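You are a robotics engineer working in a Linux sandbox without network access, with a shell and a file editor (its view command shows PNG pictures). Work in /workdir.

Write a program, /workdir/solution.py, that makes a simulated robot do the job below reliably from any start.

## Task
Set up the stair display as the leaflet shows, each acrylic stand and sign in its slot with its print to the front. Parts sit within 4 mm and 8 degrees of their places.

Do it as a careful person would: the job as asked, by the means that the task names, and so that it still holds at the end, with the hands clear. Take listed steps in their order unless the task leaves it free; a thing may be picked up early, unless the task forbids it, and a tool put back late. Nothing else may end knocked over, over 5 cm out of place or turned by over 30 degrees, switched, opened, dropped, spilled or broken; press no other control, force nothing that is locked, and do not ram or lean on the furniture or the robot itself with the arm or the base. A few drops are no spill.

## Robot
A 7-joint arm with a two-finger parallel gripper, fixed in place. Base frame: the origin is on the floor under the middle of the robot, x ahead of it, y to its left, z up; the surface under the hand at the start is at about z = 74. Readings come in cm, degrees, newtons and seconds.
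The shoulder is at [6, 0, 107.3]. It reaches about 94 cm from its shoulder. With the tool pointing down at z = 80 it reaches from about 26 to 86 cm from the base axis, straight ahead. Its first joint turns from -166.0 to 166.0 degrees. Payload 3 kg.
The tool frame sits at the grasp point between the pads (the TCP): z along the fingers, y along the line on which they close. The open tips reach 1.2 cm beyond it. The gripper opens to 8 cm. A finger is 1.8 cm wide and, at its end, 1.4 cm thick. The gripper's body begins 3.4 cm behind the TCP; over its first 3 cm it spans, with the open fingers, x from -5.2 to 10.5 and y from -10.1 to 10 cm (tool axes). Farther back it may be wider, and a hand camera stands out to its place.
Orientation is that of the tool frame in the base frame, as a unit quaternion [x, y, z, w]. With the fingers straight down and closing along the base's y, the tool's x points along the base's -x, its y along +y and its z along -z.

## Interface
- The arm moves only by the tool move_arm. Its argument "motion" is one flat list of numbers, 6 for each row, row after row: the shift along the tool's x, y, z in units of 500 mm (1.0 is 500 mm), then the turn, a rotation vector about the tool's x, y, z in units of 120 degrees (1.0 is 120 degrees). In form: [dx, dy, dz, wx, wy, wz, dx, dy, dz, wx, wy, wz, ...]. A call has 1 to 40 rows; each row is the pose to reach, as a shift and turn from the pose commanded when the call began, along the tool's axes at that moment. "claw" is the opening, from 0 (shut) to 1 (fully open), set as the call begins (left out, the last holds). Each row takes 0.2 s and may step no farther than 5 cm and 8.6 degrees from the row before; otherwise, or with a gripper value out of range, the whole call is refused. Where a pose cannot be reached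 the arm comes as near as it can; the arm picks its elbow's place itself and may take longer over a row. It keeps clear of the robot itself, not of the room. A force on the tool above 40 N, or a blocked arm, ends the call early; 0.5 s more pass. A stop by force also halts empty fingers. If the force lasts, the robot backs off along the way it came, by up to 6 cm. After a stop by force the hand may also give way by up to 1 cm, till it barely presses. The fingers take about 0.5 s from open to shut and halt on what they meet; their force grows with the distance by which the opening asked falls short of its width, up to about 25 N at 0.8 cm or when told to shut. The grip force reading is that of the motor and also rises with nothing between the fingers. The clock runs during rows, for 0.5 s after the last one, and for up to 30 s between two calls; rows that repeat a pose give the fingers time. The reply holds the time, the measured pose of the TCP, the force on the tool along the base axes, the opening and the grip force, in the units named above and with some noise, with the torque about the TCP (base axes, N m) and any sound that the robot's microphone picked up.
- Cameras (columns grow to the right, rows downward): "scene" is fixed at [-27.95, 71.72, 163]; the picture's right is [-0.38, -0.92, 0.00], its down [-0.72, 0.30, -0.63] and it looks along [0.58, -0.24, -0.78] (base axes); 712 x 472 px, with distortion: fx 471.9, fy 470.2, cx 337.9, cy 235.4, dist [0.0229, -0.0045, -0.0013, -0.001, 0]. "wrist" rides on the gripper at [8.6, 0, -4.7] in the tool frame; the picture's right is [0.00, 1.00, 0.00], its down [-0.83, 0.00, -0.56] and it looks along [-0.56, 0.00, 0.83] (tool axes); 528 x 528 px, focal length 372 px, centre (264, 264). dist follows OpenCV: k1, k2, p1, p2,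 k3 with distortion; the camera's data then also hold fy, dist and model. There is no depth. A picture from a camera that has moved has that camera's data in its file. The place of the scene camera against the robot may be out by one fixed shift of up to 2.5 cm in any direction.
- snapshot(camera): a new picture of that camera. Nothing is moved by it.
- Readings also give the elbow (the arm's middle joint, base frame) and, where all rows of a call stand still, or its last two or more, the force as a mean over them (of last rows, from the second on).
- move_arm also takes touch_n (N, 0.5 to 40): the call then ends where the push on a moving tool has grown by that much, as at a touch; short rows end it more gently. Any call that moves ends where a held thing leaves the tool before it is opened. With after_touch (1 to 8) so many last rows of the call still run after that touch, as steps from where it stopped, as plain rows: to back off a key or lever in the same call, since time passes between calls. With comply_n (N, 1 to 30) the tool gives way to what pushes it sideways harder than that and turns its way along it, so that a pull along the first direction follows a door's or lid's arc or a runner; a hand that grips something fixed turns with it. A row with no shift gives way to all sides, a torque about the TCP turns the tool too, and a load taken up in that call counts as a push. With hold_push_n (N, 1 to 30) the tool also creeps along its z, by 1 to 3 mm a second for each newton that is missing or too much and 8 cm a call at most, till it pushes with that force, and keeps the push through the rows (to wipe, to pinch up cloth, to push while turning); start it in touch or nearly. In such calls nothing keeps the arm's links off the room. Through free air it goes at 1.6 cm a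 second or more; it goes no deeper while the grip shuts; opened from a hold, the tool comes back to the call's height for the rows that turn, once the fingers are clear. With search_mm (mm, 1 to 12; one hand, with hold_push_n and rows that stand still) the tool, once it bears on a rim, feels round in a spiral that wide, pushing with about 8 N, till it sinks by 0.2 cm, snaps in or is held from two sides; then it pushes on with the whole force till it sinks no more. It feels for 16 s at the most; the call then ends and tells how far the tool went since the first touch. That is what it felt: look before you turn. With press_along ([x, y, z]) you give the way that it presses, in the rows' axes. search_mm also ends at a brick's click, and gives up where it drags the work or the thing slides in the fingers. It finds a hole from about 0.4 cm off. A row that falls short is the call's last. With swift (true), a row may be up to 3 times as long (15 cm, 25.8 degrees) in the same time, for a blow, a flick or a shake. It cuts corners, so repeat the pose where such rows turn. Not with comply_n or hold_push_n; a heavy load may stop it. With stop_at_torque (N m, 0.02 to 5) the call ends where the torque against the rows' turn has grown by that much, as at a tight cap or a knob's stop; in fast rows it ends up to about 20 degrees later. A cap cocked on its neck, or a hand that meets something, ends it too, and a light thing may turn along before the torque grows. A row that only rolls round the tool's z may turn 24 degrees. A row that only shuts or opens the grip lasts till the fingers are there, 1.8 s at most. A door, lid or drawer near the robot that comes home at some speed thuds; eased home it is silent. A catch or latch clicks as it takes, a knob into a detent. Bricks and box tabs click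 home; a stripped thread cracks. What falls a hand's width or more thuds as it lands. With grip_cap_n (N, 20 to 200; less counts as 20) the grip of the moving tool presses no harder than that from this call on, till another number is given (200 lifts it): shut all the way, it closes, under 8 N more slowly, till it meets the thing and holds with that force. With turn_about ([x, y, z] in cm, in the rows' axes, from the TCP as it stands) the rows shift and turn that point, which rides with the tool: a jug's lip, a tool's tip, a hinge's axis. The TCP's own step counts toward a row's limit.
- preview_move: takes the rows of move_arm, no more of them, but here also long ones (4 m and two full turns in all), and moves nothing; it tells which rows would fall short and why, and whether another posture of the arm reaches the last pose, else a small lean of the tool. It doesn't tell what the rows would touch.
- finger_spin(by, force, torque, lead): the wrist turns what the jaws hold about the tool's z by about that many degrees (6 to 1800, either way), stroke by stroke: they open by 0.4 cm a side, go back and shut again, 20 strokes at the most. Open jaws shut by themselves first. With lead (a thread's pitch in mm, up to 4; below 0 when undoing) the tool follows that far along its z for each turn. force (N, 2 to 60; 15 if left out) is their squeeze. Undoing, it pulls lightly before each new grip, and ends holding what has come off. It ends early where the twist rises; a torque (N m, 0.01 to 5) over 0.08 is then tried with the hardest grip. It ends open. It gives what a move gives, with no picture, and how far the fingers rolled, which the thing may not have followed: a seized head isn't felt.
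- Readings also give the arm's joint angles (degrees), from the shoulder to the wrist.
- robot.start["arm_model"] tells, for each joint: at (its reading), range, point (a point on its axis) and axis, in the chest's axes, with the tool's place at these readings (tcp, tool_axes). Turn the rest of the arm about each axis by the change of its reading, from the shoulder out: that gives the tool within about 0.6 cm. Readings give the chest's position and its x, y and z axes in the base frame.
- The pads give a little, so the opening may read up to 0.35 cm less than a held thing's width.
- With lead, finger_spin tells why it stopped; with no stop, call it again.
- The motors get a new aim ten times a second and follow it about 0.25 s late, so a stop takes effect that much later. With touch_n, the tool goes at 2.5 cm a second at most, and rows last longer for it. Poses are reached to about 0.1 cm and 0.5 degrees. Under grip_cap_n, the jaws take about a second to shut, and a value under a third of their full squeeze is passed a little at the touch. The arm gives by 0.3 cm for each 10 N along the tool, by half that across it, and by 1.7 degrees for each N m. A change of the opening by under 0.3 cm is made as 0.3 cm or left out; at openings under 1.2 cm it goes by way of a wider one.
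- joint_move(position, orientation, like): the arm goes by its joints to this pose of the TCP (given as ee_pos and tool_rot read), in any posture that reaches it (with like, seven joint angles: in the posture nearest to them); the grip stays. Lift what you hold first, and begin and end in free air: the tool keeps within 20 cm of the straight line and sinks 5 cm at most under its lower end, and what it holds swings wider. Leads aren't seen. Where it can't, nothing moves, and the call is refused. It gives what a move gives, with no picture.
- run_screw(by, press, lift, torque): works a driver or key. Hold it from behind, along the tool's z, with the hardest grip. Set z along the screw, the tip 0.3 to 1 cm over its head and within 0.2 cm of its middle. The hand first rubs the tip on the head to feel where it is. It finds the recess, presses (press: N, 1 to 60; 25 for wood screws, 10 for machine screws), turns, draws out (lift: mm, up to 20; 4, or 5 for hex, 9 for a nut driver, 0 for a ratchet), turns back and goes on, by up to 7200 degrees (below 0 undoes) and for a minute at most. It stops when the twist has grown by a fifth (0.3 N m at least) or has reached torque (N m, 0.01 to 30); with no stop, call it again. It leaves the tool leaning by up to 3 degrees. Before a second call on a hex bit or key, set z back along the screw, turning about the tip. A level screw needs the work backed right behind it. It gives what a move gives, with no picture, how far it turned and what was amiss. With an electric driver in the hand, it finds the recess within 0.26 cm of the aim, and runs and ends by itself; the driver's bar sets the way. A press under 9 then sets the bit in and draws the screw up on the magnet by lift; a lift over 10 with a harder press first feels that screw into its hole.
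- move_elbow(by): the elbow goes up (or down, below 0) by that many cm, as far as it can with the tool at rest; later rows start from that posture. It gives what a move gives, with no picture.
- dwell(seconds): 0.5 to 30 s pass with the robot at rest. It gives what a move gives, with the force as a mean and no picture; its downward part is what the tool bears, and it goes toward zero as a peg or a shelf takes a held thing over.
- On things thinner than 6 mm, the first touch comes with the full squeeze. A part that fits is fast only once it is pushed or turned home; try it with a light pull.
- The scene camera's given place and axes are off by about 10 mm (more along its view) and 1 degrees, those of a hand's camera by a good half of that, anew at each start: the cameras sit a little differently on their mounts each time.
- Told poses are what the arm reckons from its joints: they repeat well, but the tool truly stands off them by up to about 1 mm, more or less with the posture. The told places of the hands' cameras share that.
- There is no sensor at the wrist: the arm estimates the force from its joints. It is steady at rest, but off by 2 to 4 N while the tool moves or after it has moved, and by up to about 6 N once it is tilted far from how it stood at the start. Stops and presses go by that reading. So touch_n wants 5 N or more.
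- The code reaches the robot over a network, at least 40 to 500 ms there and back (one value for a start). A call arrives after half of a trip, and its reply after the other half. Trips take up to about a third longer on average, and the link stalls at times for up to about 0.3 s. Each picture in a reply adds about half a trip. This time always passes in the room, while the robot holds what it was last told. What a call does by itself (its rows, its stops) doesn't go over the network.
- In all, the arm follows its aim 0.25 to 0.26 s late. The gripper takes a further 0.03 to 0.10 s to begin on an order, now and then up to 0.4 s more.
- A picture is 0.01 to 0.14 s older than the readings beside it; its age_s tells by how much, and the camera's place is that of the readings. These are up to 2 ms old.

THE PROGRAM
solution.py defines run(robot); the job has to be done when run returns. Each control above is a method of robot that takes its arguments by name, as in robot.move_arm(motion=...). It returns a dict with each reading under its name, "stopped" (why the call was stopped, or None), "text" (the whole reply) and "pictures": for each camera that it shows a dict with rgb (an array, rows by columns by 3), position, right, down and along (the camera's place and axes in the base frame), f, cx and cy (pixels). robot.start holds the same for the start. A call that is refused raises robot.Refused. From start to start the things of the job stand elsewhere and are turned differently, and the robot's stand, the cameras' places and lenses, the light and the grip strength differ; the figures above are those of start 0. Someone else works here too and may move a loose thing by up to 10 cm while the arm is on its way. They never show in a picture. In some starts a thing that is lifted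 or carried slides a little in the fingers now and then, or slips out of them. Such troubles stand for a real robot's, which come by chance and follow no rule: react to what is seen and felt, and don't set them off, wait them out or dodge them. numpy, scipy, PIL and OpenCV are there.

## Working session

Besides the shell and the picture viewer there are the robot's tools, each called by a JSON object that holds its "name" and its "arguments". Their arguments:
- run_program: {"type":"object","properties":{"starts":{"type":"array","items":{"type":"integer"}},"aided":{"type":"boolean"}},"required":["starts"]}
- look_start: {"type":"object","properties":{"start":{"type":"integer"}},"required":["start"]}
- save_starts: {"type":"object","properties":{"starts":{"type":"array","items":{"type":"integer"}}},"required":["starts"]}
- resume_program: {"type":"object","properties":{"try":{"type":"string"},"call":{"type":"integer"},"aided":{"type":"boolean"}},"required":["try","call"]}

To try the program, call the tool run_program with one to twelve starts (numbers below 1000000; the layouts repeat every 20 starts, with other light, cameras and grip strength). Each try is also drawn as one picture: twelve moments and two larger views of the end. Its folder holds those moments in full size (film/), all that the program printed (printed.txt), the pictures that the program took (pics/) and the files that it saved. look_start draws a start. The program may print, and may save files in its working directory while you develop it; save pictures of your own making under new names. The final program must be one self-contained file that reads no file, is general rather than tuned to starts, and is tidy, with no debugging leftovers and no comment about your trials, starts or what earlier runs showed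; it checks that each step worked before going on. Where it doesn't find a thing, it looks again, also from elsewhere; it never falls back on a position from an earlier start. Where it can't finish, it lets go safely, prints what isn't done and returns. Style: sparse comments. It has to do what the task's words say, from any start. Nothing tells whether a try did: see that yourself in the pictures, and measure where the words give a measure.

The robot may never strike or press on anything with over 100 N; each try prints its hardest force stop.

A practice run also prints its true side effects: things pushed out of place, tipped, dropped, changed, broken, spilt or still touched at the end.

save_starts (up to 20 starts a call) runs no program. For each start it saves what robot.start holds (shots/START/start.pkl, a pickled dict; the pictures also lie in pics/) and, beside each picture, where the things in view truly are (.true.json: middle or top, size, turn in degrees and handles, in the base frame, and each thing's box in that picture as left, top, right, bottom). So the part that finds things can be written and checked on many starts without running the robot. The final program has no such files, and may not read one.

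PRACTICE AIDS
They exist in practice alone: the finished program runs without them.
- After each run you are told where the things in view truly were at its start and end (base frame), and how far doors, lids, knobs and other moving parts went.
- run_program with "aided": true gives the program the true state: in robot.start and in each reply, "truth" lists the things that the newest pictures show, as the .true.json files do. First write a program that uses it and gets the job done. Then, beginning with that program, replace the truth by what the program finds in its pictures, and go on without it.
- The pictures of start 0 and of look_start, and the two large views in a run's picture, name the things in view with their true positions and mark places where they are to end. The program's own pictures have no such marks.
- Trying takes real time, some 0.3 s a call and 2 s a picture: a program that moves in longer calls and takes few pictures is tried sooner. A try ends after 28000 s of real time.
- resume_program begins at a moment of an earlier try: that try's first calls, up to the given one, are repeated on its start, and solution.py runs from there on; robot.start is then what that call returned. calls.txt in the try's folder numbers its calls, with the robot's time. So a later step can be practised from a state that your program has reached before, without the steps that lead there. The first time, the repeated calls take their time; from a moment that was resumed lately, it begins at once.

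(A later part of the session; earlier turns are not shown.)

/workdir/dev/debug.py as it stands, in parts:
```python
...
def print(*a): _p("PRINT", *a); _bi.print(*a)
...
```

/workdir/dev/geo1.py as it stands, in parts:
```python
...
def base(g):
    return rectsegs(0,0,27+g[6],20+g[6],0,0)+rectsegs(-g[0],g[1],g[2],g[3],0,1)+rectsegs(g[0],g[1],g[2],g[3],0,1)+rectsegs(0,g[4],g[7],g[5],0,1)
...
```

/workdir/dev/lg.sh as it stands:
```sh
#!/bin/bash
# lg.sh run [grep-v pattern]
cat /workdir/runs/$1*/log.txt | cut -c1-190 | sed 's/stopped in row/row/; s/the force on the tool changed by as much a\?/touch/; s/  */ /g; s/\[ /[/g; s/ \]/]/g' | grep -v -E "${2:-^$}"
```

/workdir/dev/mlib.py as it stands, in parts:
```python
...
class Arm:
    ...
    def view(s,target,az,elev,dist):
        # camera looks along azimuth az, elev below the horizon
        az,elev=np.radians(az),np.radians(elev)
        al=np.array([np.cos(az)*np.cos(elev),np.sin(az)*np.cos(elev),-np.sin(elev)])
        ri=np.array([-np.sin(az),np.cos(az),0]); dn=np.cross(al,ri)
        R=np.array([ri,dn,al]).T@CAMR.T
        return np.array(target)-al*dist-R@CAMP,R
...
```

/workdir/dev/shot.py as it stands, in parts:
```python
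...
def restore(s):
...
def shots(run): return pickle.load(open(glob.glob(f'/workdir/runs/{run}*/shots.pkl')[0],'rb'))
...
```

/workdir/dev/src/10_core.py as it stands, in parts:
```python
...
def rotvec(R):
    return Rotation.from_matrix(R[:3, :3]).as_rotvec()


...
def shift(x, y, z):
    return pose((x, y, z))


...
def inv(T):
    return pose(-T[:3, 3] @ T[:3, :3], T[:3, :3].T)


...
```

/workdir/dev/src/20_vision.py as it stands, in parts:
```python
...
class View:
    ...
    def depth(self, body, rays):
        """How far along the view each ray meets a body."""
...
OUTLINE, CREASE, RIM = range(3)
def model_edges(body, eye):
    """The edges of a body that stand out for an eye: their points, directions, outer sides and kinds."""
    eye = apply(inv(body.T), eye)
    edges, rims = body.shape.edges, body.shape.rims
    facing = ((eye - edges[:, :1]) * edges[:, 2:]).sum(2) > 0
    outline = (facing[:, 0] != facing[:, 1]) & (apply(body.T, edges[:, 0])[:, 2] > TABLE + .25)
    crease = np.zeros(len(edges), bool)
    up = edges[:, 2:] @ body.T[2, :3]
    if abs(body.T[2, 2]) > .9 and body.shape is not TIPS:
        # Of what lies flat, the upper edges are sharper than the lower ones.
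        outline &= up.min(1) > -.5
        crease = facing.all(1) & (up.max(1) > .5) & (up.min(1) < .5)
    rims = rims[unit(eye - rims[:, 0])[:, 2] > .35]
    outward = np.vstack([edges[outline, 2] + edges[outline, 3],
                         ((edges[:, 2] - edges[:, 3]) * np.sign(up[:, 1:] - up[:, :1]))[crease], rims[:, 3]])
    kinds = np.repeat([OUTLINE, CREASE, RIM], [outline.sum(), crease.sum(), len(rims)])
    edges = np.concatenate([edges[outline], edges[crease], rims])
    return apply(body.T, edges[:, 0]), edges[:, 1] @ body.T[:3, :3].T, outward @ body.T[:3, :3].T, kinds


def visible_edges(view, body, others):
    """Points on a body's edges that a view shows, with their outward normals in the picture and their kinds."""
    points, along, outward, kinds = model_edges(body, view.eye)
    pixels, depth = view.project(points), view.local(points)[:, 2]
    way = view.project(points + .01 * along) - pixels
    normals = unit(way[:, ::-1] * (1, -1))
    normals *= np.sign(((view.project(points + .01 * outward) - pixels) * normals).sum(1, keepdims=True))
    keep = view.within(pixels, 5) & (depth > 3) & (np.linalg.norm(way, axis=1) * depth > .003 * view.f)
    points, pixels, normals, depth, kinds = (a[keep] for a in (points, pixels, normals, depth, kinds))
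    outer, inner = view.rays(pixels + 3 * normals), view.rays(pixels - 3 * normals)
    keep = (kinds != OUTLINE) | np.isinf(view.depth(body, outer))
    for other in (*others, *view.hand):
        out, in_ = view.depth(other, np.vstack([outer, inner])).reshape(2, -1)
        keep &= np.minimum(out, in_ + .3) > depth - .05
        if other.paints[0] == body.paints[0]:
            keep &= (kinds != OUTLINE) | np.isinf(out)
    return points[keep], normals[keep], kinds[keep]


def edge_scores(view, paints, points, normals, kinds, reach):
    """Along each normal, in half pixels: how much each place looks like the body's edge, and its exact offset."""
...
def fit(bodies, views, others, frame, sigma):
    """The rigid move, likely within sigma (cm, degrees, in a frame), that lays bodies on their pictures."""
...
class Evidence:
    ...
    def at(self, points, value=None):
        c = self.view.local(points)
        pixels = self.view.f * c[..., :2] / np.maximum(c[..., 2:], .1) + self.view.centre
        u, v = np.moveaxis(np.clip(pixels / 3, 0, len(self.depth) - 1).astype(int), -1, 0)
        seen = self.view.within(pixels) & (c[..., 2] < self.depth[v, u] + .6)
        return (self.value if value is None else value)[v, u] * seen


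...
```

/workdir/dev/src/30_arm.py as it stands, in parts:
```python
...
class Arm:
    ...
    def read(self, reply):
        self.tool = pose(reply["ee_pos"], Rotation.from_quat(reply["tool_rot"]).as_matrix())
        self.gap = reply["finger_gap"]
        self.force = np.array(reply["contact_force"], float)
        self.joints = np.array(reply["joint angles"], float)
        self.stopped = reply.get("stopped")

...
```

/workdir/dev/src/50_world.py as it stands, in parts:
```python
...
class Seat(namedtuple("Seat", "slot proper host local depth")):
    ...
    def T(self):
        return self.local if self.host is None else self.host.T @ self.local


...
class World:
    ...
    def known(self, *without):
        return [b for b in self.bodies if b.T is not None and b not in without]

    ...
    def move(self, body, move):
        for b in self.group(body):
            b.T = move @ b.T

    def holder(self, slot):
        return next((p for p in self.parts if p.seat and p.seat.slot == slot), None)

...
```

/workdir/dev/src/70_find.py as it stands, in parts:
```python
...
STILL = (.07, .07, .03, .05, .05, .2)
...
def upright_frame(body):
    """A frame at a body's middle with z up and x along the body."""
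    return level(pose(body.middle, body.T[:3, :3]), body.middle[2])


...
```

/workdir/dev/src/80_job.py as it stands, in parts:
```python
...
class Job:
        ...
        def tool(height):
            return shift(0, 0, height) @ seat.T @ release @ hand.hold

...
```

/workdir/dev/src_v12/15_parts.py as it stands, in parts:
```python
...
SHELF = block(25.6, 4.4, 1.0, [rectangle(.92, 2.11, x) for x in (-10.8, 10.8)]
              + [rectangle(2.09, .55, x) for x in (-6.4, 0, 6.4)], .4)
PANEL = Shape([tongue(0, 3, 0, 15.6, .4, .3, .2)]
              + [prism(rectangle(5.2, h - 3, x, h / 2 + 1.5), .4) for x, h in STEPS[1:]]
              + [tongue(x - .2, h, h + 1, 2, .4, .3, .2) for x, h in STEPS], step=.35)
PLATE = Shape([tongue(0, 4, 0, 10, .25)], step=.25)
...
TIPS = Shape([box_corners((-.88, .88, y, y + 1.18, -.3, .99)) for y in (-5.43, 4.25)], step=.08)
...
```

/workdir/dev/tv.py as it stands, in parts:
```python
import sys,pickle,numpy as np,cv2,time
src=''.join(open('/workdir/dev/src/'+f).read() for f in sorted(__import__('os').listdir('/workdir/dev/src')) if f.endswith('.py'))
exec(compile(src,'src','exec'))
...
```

View /workdir/v/a.png

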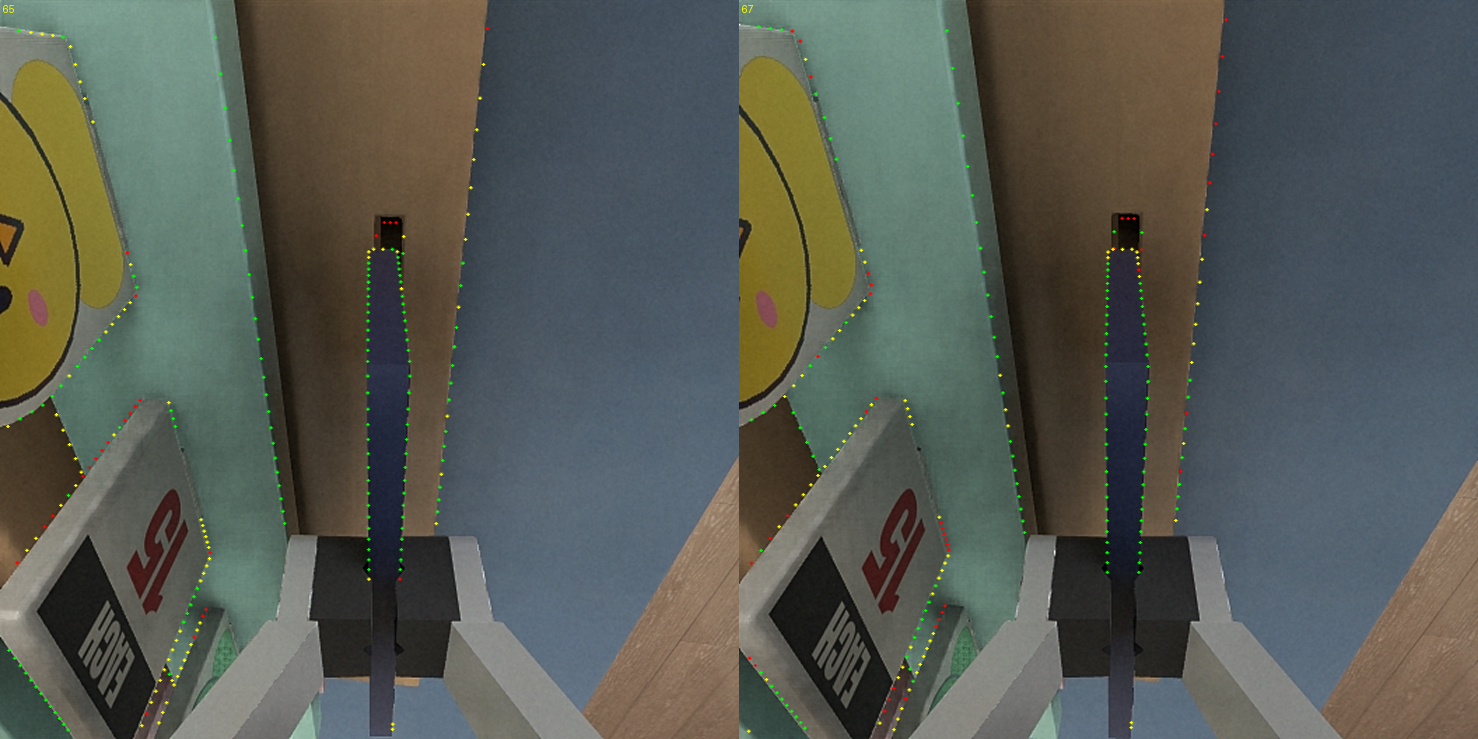

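```bash
cd /workdir; dev/lg.sh 013_start54 'detect|stop:' | awk '/STEP shelf/{f=1} /STEP cloud/{f=0} f' | cut -c1-170 | head -120
```

```text
[55 113s p16] STEP shelf c0.1 w4.4 tcp[0.1 0. 0.5] tilt12/12 -> ('step', 0) True rel0.0/0
[57 118s p17] fit shelf+0 v1 q0.54/0.61 n147 [0.01 -0.51 0.] [0. 0. 0.4]
[59 119s p18] fit shelf+0 v1 q0.53/0.61 n147 [-0.01 0.03 0.] [0. 0. -0.]
[63 125s p18] picked gap 4.37 q [129. -59. -127. 102. -63. 64. -12.]
[65 130s p19] held truth-est [-4.2 2.71 0.03] tilt 0
[65 130s p19] fit shelf+0 v1 q0.43/0.52 n92 [0.01 -0.01 0.02] [-0. 0.1 -0.3]
[65 130s p19] fit base+2 v1 q0.68/0.42 n18 [0.13 0.02 0.] [0. -0. -0.1]
[68 134s p20] held truth-est [-4.21 2.77 0.03] tilt 0
[68 134s p20] fit shelf+0 v1 q0.46/0.55 n92 [0. -0.01 0.01] [0. -0. -0.3]
[68 134s p20] fit base+2 v1 q0.90/0.88 n67 [-0.06 -0.03 -0.02] [0. -0. -0.1]
[70 138s p20] insert True left 0.06 of 1.0 off [-0.02 -0.04] [0.1 0.8 2.8]
[73 141s p21] fit base+3 v1 q0.45/0.94 n255 [0.01 -0.02 -0.01] [0. 0. 0.1]
[73 141s p21] fit shelf+0 v1 q0.28/0.30 n151 [0.04 0.15 0.3] [0.3 -0.6 2.2]
[73 141s p21] fault shelf lost
[75 144s p22] fit base+3 v2 q0.43/0.91 n881 [-0.02 0. 0.] [0. -0. 0.]
[75 144s p22] fit shelf+0 v2 q0.49/0.56 n381 [-0.03 -0.04 -0.48] [0.9 7.8 -0.]
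[75 144s p22] fault shelf high
[75 144s p22] PRESS shelf
[82 164s p23] fit base+3 v1 q0.34/0.67 n205 [-0.05 0.02 -0.05] [0. 0. -0.]
[82 164s p23] fit shelf+0 v1 q0.27/0.29 n80 [-0.05 0.03 -0.93] [0.1 3.2 -0.7]
[82 164s p23] fault shelf lost
[82 164s p23] SEARCH shelf [44.9 -41.1 77.8]
[88 174s p26] fit base+2 v3 q0.61/0.88 n1330 [-0.04 0.04 -0.03] [0. 0. 0.1]
[88 174s p26] fit tray+10 v3 q0.63/0.95 n929 [0. -0.03 0.01] [-0. -0. 0.1]
[88 174s p26] fit rack+0 v3 q0.93/0.93 n98 [0.03 -0.07 -0.02] [0. 0. -0.]
[88 174s p26] fit shelf+0 v3 q0.92/0.95 n255 [0.01 -0.02 -0.] [0. 0. 0.]
[88 174s p26] fit shelf+0 v3 q0.95/0.96 n450 [-0.02 0. -0.02] [-0. 0. -0.]
[88 174s p26] pose_from shelf [40.78 -38.5 78.42] [1.7 8.1 -32.2] 0.94
[92 183s p28] pose_from shelf [40.78 -38.49 78.42] [1.8 8.1 -32.2] 0.94
[92 183s p28] found shelf [40.78 -38.49 78.42] [1.8 8.1 -32.2] None [{'name': 'slotted shelf', 'centre': [40.9, -38.5, 78.5], 'size': [25.6, 4.4, 1.0], 'yaw': 148.0, 'til
[92 183s p28] PRINT shelf: it did not stay in its slot
[93 183s p28] STEP shelf c0.3 w4.4 tcp[0.1 0. 0.5] tilt20/12 -> ('step', 0) True rel0.0/0
[95 190s p29] fit shelf+0 v1 q0.92/0.92 n169 [0. -0.03 0.05] [0. -0. 0.]
[99 197s p29] picked gap 4.37 q [-2. 40. -45. 116. 27. 57. -32.]
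[101 199s p30] held truth-est [0.11 0.05 0.02] tilt 1
[101 199s p30] fit shelf+0 v1 q0.85/0.85 n91 [0.02 -0.03 0.01] [1.2 0.1 -0.1]
[101 199s p30] fit base+2 v1 q0.76/0.87 n45 [0.04 0.01 -0.] [0. -0. -0.1]
[104 203s p31] held truth-est [0.12 0.02 0.07] tilt 0
[104 203s p31] fit shelf+0 v1 q0.79/0.76 n91 [0.03 -0. -0.02] [0.1 -0.1 0.]
[104 203s p31] fit base+2 v1 q0.98/0.97 n49 [-0.05 -0.01 -0.] [0. 0. 0.]
[108 210s p31] insert False left 0.64 of 1.0 off [0.11 -0.02] [-1.5 1. -0.1]
[112 213s p32] held truth-est [0.11 0.02 0.1] tilt 3
[112 213s p32] fit shelf+0 v1 q0.83/0.81 n90 [-0.07 -0.01 0.04] [-0.1 -2.5 0.]
[112 213s p32] fit base+2 v1 q0.98/0.97 n49 [-0.01 0. -0.01] [0. -0. 0.]
[115 218s p32] insert False left 0.56 of 1.0 off [0.17 0.01] [0. 0.5 -1.1]
[119 221s p33] held truth-est [0.08 0.07 0.03] tilt 3
[119 221s p33] fit shelf+0 v1 q0.85/0.85 n89 [-0.03 -0. 0.01] [0.1 -2.3 0.1]
[119 221s p33] fit base+2 v1 q0.96/0.95 n51 [-0. 0.01 -0.01] [0. -0. 0.]
[122 227s p33] insert False left 0.6 of 1.0 off [0.2 0.03] [0.2 3. -0.2]
[126 230s p34] held truth-est [0.06 0.05 0.1] tilt 3
[126 230s p34] fit shelf+0 v1 q0.90/0.89 n89 [-0.03 0. 0.04] [-0. -2.3 0.1]
[126 230s p34] fit base+2 v1 q0.95/0.94 n54 [0.01 -0.02 -0.01] [0. -0. 0.]
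[130 237s p34] insert False left 0.6 of 1.0 off [0.18 0.01] [-0.1 2.7 -1.]
[134 240s p35] held truth-est [0.04 0.04 0.03] tilt 3
[134 240s p35] fit shelf+0 v1 q0.90/0.89 n90 [-0.03 0. 0.01] [-0.1 -2.2 0.1]
[134 240s p35] fit base+2 v1 q0.95/0.94 n64 [0.02 -0.03 -0.02] [0. -0. -0.1]
[138 247s p35] insert False left 0.58 of 1.0 off [0.21 0.02] [-1.6 2.4 2.1]
[142 250s p36] held truth-est [0.04 0.08 0.07] tilt 3
[142 250s p36] fit shelf+0 v1 q0.90/0.89 n86 [-0.03 0. 0.02] [-0.2 -2.1 0.]
[142 250s p36] fit base+2 v1 q0.95/0.94 n58 [0.01 -0.02 -0.01] [0. 0. 0.3]
[146 256s p36] insert False left 1.02 of 1.0 off [0.42 0.12] [0.3 3.5 0.5]
[147 258s p36] PRINT shelf: it does not go in
[149 263s p37] held truth-est [0.09 -0.01 0.04] tilt 2
[149 263s p37] fit shelf+0 v1 q0.90/0.90 n86 [-0.01 0.01 0.] [-0.2 -0.5 0.1]
[152 268s p37] insert True left 0.1 of 0.0 off [0.04 0.] [-1.8 0.8 0.5]
[155 271s p38] fit shelf+0 v1 q0.94/0.93 n152 [0.01 -0. -0.06] [0.3 -0.3 -0.1]
[157 275s p39] fit base+2 v1 q0.64/0.90 n396 [-0.01 0.02 0.01] [0. 0. -0.2]
[158 275s p39] STEP shelf c0.1 w4.4 tcp[0.1 0. 0.5] tilt12/12 -> ('step', 0) True rel0.0/0
[160 280s p40] fit shelf+0 v1 q0.90/0.90 n148 [0.03 0.01 -0.06] [0. -0. -0.]
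[164 286s p40] picked gap 4.37 q [-67. 67. -40. 72. 32. 62. -62.]
[165 288s p40] PRINT shelf: the shelf slipped out of the fingers
[166 290s p40] SEARCH shelf [7.4 -69.3 81.3]
[172 302s p43] fit base+2 v3 q0.74/0.94 n291 [0.01 0.01 -0.] [0. 0. -0.1]
[172 302s p43] fit tray+10 v3 q0.68/0.92 n1926 [-0.01 -0.02 0.] [0. 0. -0.]
[172 302s p43] fit rack+0 v3 q0.00/0.00 n0 [0. 0. 0.] [0. 0. 0.]
[172 302s p43] fit shelf+0 v3 q0.00/0.00 n0 [0. 0. 0.] [0. 0. 0.]
[172 302s p43] fit shelf+0 v3 q0.83/0.76 n17 [-0.01 -0. -0.] [0. -0. 0.]
[172 302s p43] pose_from shelf [2.2 -70.51 74.45] [0.1 0. -42.6] 0.94
[176 311s p45] pose_from shelf [2.19 -70.5 74.43] [0.1 0. -42.6] 0.93
[176 311s p45] found shelf [2.19 -70.5 74.5] [0. 0. -42.6] None [{'name': 'slotted shelf', 'centre': [2.3, -70.5, 74.5], 'size': [25.6, 4.4, 1.0], 'yaw': 137.0, 'tilt': 0
[177 311s p45] STEP shelf c0.1 w4.4 tcp[0.1 0. 0.5] tilt12/12 -> ('step', 0) True rel0.0/0
[179 317s p46] fit shelf+0 v1 q0.88/0.88 n147 [-0. 0.01 -0.05] [0. -0. 0.]
[183 323s p46] picked gap 4.33 q [-62. 66. -42. 75. 34. 62. -63.]
[185 328s p47] held truth-est [0.01 0.03 0.03] tilt 0
[185 328s p47] fit shelf+0 v1 q0.86/0.86 n92 [-0.01 -0.02 -0.] [0.5 0.1 -0.1]
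[185 328s p47] fit base+2 v1 q0.85/0.95 n53 [-0.02 0.01 0.] [-0. -0. -0.]
[188 332s p48] held truth-est [0.11 0.02 0.06] tilt 1
[188 332s p48] fit shelf+0 v1 q0.84/0.83 n92 [0.03 0. -0.02] [0. -0.2 0.]
[188 332s p48] fit base+2 v1 q0.98/0.98 n49 [0.01 -0.02 -0.] [0. -0. -0.]
[192 339s p48] insert False left 0.64 of 1.0 off [0.13 -0.01] [-0.2 2. -1.1]
[196 342s p49] held truth-est [0.05 0.02 0.09] tilt 2
[196 342s p49] fit shelf+0 v1 q0.85/0.85 n90 [-0.07 -0.01 0.03] [0.1 -2.4 0.1]
[196 342s p49] fit base+2 v1 q0.96/0.96 n57 [-0.04 -0.03 -0.01] [0. -0. -0.]
[200 349s p49] insert False left 0.68 of 1.0 off [0.12 0.05] [-0.5 1.5 -0.2]
[204 352s p50] held truth-est [0.14 0.03 0.11] tilt 2
[204 352s p50] fit shelf+0 v1 q0.84/0.83 n90 [-0.03 -0. 0.02] [0. -2.1 0.]
[204 352s p50] fit base+2 v1 q0.98/0.97 n48 [0.01 0.01 -0.] [0. -0. 0.]
[208 359s p50] insert False left 0.68 of 1.0 off [0.23 0.02] [-0.2 1.6 -0.7]
[212 362s p51] held truth-est [0.07 0.06 0.09] tilt 3
[212 362s p51] fit shelf+0 v1 q0.88/0.87 n89 [-0.03 0. 0.02] [-0.1 -2.3 0.1]
[212 362s p51] fit base+2 v1 q0.97/0.97 n63 [0.02 -0.03 -0.01] [0. -0. 0.]
[215 367s p51] insert False left 1.03 of 1.0 off [0.27 -0.05] [-0.4 2.5 1.7]
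[219 370s p52] held truth-est [0.06 0.01 0.07] tilt 5
[219 370s p52] fit shelf+0 v1 q0.90/0.88 n89 [-0.04 0. 0.03] [0.1 -4.3 -0.2]
[219 370s p52] fit base+2 v1 q0.97/0.97 n66 [-0.01 0.01 -0.01] [0. -0. -0.]
[221 375s p52] insert True left 0.1 of 1.0 off [0.05 -0.02] [-0.6 1.3 -0.2]
[224 378s p53] fit base+3 v1 q0.76/0.60 n251 [-0.07 0.09 0.07] [-0.1 -0. 0.1]
[224 378s p53] fit shelf+0 v1 q0.93/0.93 n151 [-0. -0. 0.02] [0.3 -0.3 0.]
[225 378s p53] STEP shelf c0.1 w4.4 tcp[0.1 0. 0.5] tilt12/12 -> ('step', 1) True rel0.0/0
[227 382s p54] fit shelf+0 v1 q0.93/0.93 n147 [0.01 -0.01 -0.05] [0. 0. 0.]
[231 389s p54] picked gap 4.33 q [8. 45. -23. 104. 10. 40. -64.]
[233 393s p55] held truth-est [0.05 0.05 -0.42] tilt 1
[233 393s p55] fit shelf+0 v1 q0.89/0.88 n74 [-0.03 -0.02 -0.47] [0. -0.2 0.]
[233 393s p55] fit base+3 v1 q0.84/0.89 n206 [0.01 0. -0.01] [-0. -0. -0.]
[236 397s p56] held truth-est [0.09 0.07 0.02] tilt 0
[236 397s p56] fit shelf+0 v1 q0.93/0.91 n68 [-0. -0.01 0.] [-0. -0. -0.]
[236 397s p56] fit base+3 v1 q0.80/0.82 n217 [-0.01 0.01 -0.01] [-0. -0. 0.]
[238 401s p56] insert True left 0.03 of 1.0 off [-0. -0.02] [-1.6 1.2 4.2]
[241 404s p57] fit base+4 v1 q0.82/0.76 n383 [0.02 0.03 -0.] [-0. -0. 0.1]
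[241 404s p57] fit shelf+0 v1 q0.92/0.91 n111 [0. -0.01 0.] [-0. 0. 0.1]
```

```bash
cd /workdir; python3 dev/shot.py 013_start54 a 48,49,53,16 1.25 2; for r in 43 51 48 44 49 58; do echo == $r; dev/lg.sh 013_start$r | awk '/STEP cloud/{f=1} !f' | grep -E "STEP|insert|PRINT|PRESS" | cut -c1-100 | sed 's/^\[[^]]*\]//' | sed 's/tcp.*->//' | tr '\n' ';' | sed 's/\[[^]]*\]//g; s/of 1\.[04] off//g; s/True rel0.0\/0//g; s/  */ /g'; echo; done
```

```text
== 43
 STEP side panel c1.8 w5.2 ('groove', -1) ; insert False left 1.37 ; insert True left -0.09 ; STEP side panel c4.2 w5.2 ('groove', 1) ; insert True left 0.03 ; STEP shelf c0.1 w4.4 ('step', 0) ; insert True left 0.0 ; STEP shelf c0.1 w4.4 ('step', 1) ; insert True left -0.05 ; STEP shelf c0.5 w4.4 ('step', 2) ; insert True left -0.01 ;
== 51
 STEP side panel c0.4 w0.8 ('groove', -1) ; insert False left 1.2 ; insert True left 0.02 ; STEP side panel c1.9 w5.2 ('groove', 1) ; insert False left 1.18 ; insert True left 0.02 ; STEP shelf c0.1 w4.4 ('step', 0) ; insert True left 0.04 ; STEP shelf c0.1 w4.4 ('step', 1) ; insert True left 0.03 ; STEP shelf c0.1 w4.4 ('step', 2) ; insert True left -0.01 ;
== 48
 STEP side panel c0.0 w0.8 ('groove', -1) ; insert True left 0.06 ; STEP side panel c0.2 w0.8 ('groove', 1) ; insert True left 0.06 ; STEP shelf c0.1 w4.4 ('step', 0) ; insert True left 0.01 ; STEP shelf c0.1 w4.4 ('step', 1) ; insert True left -0.02 ; STEP shelf c0.1 w4.4 ('step', 2) ; insert True left 0.01 ;
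== 44
 STEP side panel c1.2 w5.2 ('groove', -1) ; insert True left -0.01 ; STEP side panel c14.3 w5.2 ('groove', 1) False rel0.0/0; insert True left -0.05 ; STEP side panel c0.4 w0.8 ('groove', 1) ; insert True left 0.02 ; STEP shelf c0.1 w4.4 ('step', 0) ; insert True left 0.01 ; STEP shelf c0.1 w4.4 ('step', 1) ; PRINT shelf: the shelf slipped out of the fingers; STEP shelf c0.1 w4.4 ('step', 1) ; PRINT shelf: it has been moved; STEP shelf c0.1 w4.4 ('step', 1) ; insert True left -0.02 ; STEP shelf c1.0 w4.4 ('step', 2) ; insert True left 0.01 ;
== 49
 STEP side panel c0.9 w0.8 ('groove', -1) ; insert True left 0.69 ; STEP side panel c2.3 w5.2 ('groove', 1) ; insert True left -0.05 ; STEP shelf c0.1 w4.4 ('step', 0) ; insert True left 0.0 ; STEP shelf c0.2 w4.4 ('step', 1) ; insert True left -0.04 ; STEP shelf c0.7 w4.4 ('step', 2) ; insert True left -0.03 ;
== 58
 STEP side panel c0.5 w0.8 ('groove', -1) ; insert True left 0.02 ; STEP side panel c11.8 w5.2 ('groove', 1) False rel0.0/0; insert True left -0.0 ; STEP side panel c0.0 w0.8 ('groove', 1) ; insert True left -0.01 ; STEP shelf c0.1 w4.4 ('step', 0) ; insert True left 0.03 ; STEP shelf c0.2 w4.4 ('step', 1) ; insert True left -0.04 ; STEP shelf c0.7 w4.4 ('step', 2) ; insert True left -0.05 ;
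```

View /workdir/v/a.png

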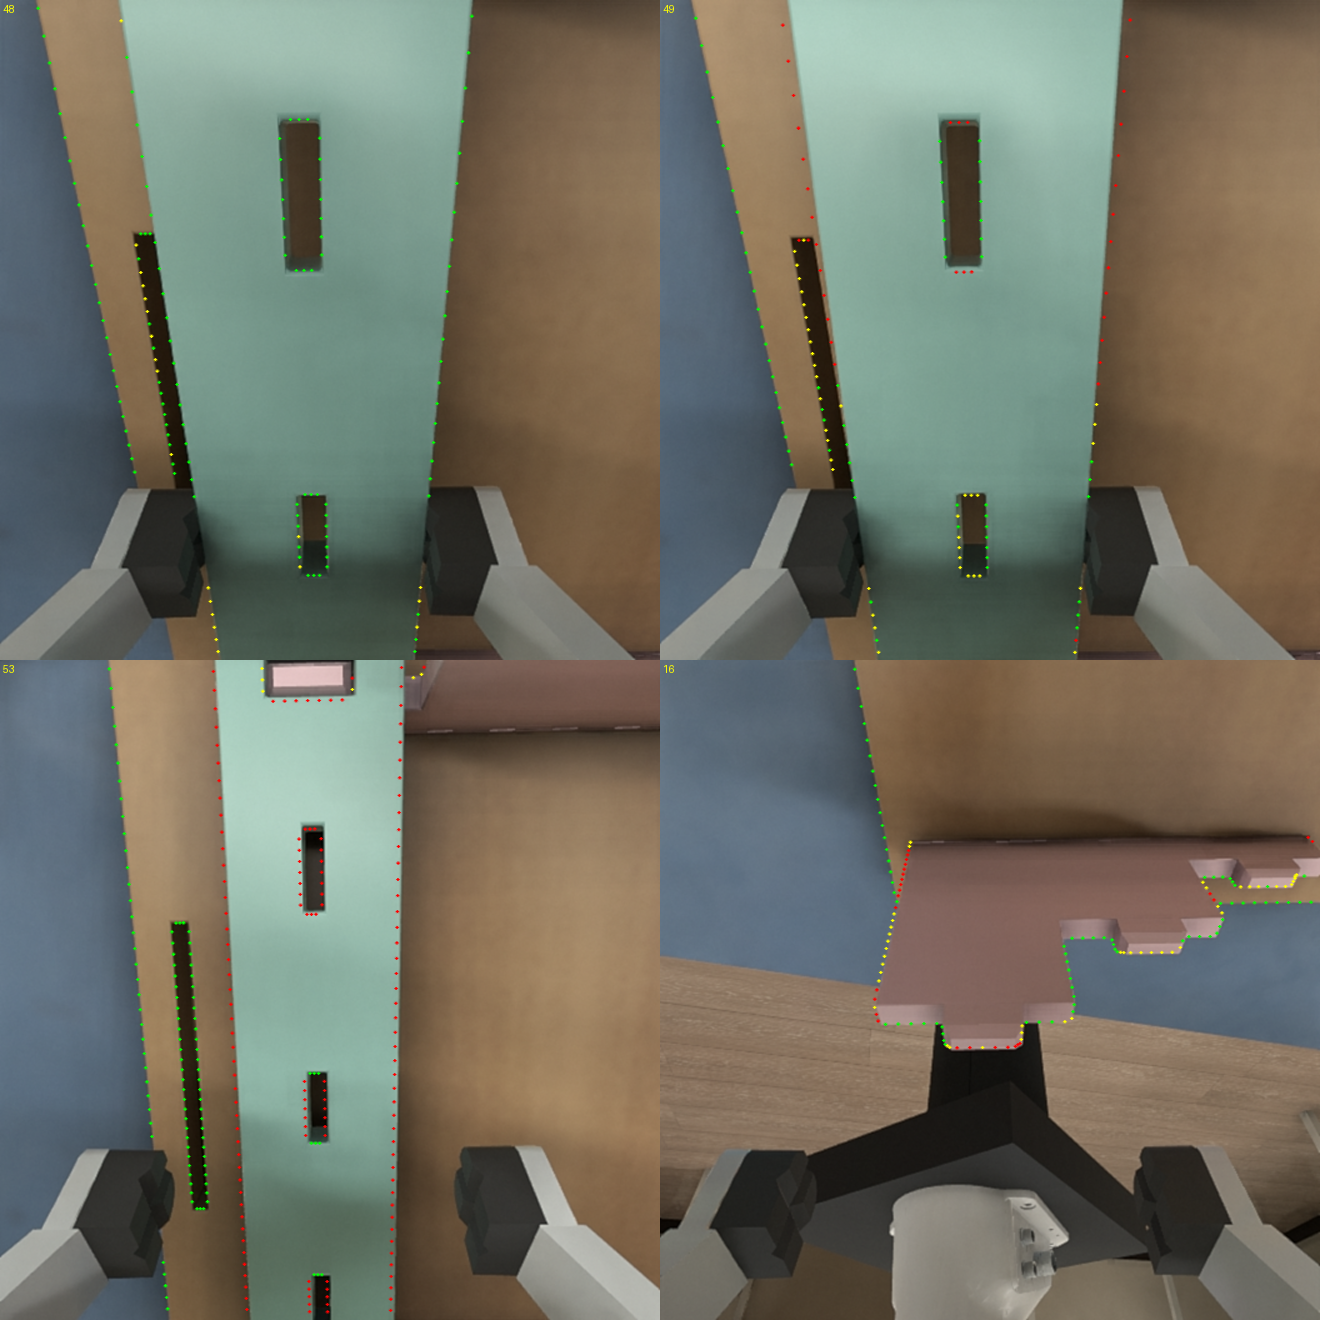

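```bash
cd /workdir; cat > dev/t20.py <<'E'
exec(open('/workdir/dev/shot.py').read())
# pose of each seated panel relative to the base, in all shots before the second shelf
S=shots(sys.argv[1])
for i,s in enumerate(S):
    if i<10: continue
    v,w=restore(s)
    if w.holder(('step',1)): break
    if np.linalg.norm(v.tool[:2,3]-w.base.T[:2,3])>30: continue
    r=fit([w.base],[v],w.known(w.base),w.base.T,np.array(STILL))
    if r.count>30: w.move(w.base,r.move)
    o=[]
    for sd in (-1,1):
        p=w.holder(('groove',sd))
        if p is None or not p.seat.proper: continue
        F=w.base.T@shift(10.8*sd,1.2,-.7)
        r=fit([p],[v],w.known(p),F,np.array([.04,.05,.1,.7,2.5,.3])); d=inv(F)@r.move@F
        if r.count>25: o.append(f"{sd}: q{r.quality:.2f} n{r.count} {d[:3,3].round(2)} {np.degrees(rotvec(d)).round(1)}")
    t=[(x['tilt'],x['centre'][2]) for x in s['truth'] or [] if 'panel' in x['name'] and np.linalg.norm(np.array(x['centre'][:2])-w.base.T[:2,3])<13]
    if o: print(i+1,*o,t)
E
python3 dev/t20.py 013_start54; echo; python3 dev/t20.py 012_start36;  echo; python3 dev/t20.py 013_start48
```

```text
13 1: q0.65 n104 [ 0.01 -0.01  0.1 ] [-1.  -0.1 -0.1] [(5, 81.1)]
16 -1: q0.68 n115 [-0.01 -0.03  0.  ] [-0.1 -0.5 -0.1] [(5, 81.1), (0, 80.4)]
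22 -1: q0.84 n71 [-0.   -0.01  0.04] [ 0.  -1.6 -0. ] 1: q0.30 n89 [0.01 0.   0.06] [-1.2 -1.9 -0. ] [(5, 81.1), (2, 80.4)]
23 1: q0.18 n78 [0.02 0.02 0.2 ] [-1.4 -2.3  0.2] [(5, 81.1), (0, 80.4)]
24 -1: q0.71 n85 [-0.   -0.   -0.02] [ 0.2 -0.2 -0. ] 1: q0.37 n108 [ 0.01 -0.01  0.04] [-1.2 -3.9 -0. ] [(5, 81.1), (0, 80.4)]
25 -1: q0.66 n114 [-0.   -0.01 -0.02] [-0.1 -0.1  0. ] 1: q0.49 n117 [0.02 0.01 0.13] [-0.2 -1.2  0.1] [(5, 81.1), (0, 80.4)]
26 -1: q0.55 n131 [-0.   -0.   -0.02] [-0.2 -0.1  0.1] 1: q0.34 n109 [-0.02  0.01  0.03] [-0.4  2.   0.3] [(5, 81.1), (0, 80.4)]
27 -1: q0.60 n113 [ 0.   -0.    0.01] [-0.2  0.1  0.1] 1: q0.37 n68 [ 0.04 -0.03  0.02] [-0.2 -2.1 -0.2] [(5, 81.1), (0, 80.4)]
28 -1: q0.68 n129 [-0. -0.  0.] [0.2 0.  0. ] 1: q0.40 n114 [ 0.02 -0.01  0.1 ] [ 0.1 -2.6 -0. ] [(5, 81.1), (0, 80.4)]
29 -1: q0.87 n33 [ 0.01 -0.01  0.01] [0.2 0.1 0.1] [(5, 81.1), (0, 80.4)]
39 -1: q0.93 n52 [-0.   -0.01  0.03] [-0.1  0.   0.1] 1: q0.27 n126 [0.   0.03 0.02] [-0.7  1.9 -0. ] [(5, 81.0), (0, 80.4)]

13 -1: q0.71 n100 [0.   0.01 0.01] [-0.9 -0.1  0.1] [(5, 81.0)]
14 -1: q0.74 n77 [-0.01 -0.    0.02] [-1.1  0.2 -0. ] [(5, 81.0)]
15 -1: q0.23 n101 [-0.01  0.02 -0.08] [-0.1  2.  -0.1] [(0, 80.4)]
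18 1: q0.70 n100 [0.01 0.   0.05] [0.1 0.1 0.1] [(0, 80.4), (5, 81.1)]

13 -1: q0.73 n143 [-0.01 -0.01  0.03] [0.1 0.  0.1] [(0, 80.4)]
16 1: q0.68 n139 [ 0.   -0.01  0.01] [0.2 0.1 0.1] [(0, 80.4), (0, 80.4)]
```

```bash
cd /workdir; python3 - <<'E'
def sub(f,a,b,n=1):
    p='dev/src/'+f; s=open(p).read(); assert s.count(a)>=1,(f,a); open(p,'w').write(s.replace(a,b) if n==0 else s.replace(a,b,n))
sub('20_vision.py',"""    crease = np.zeros(len(edges), bool)
    up = edges[:, 2:] @ body.T[2, :3]
    if abs(body.T[2, 2]) > .9 and body.shape is not TIPS:
        # Of what lies flat, the upper edges are sharper than the lower ones.
        outline &= up.min(1) > -.5
        crease = facing.all(1) & (up.max(1) > .5) & (up.min(1) < .5)
""","""    up = edges[:, 2:] @ body.T[2, :3]
    crease = facing.all(1) & (up.max(1) > .8) & ((edges[:, 2] * edges[:, 3]).sum(1) < .3) & (body.shape is not TIPS)
    if abs(body.T[2, 2]) > .9 and body.shape is not TIPS:
        # Of what lies flat, the upper edges are sharper than the lower ones.
        outline &= up.min(1) > -.5
""")
sub('20_vision.py',"""    keep = (kinds != OUTLINE) | np.isinf(view.depth(body, outer))
""","""    keep = view.depth(body, outer) > np.where(kinds == OUTLINE, 1e3, depth - 1.5)
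""")
E
cat > dev/t21.py <<'E'
exec(open('/workdir/dev/shot.py').read())
import collections
st=collections.defaultdict(list)
for run in sys.argv[1:]:
  S=shots(run)
  for i,s in enumerate(S):
    if i<10 or i%2: continue
    v,w=restore(s)
    for b in w.parts:
        if b.T is None or np.linalg.norm(b.middle-v.eye)>22: continue
        r=fit([b],[v],w.known(b),upright_frame(b),np.array([.06,.06,.06,.5,.5,.5]))
        if r.count<30 or r.quality<.3: continue
        c=b.at(r.move@b.T); p,n,k=visible_edges(v,c,w.known(b))
        if not len(p): continue
        sc,ex=edge_scores(v,b.paints,p,n,k,4); f=sc*np.exp(-(np.clip(ex,-9,9)/1.3)**2); q=f.max(1); o=ex[np.arange(len(p)),f.argmax(1)]
        nm=(b.name if b.shape in (PANEL,SHELF,PLATE) else 'stand')+('*' if s['held']==w.bodies.index(b) else '')
        for kind in range(3): st[nm,kind]+=list(zip(q[k==kind],o[k==kind]))
for k in sorted(st):
    a=np.array(st[k])
    if len(a): print(k,len(a),a[:,0].mean().round(2),np.median(a[a[:,0]>.2,1]).round(2))
E
python3 dev/t21.py 013_start48 013_start49
```

```text
('name plate', 0) 747 0.62 0.05
('name plate', 1) 225 0.64 -0.13
('name plate*', 0) 731 0.72 0.06
('name plate*', 1) 33 0.32 0.13
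('shelf', 0) 2125 0.85 -0.24
('shelf', 1) 1278 0.84 -0.27
('shelf', 2) 2552 0.88 -0.18
('shelf*', 0) 152 0.89 -0.13
('shelf*', 2) 160 0.79 -0.04
('side panel', 0) 692 0.71 0.11
('side panel', 1) 72 0.7 0.16
('side panel*', 0) 172 0.71 0.05
('side panel*', 1) 23 0.66 0.27
('stand', 0) 4230 0.7 -0.06
('stand', 1) 689 0.68 -0.05
('stand*', 0) 1137 0.71 0.08
('stand*', 1) 55 0.42 0.45
```

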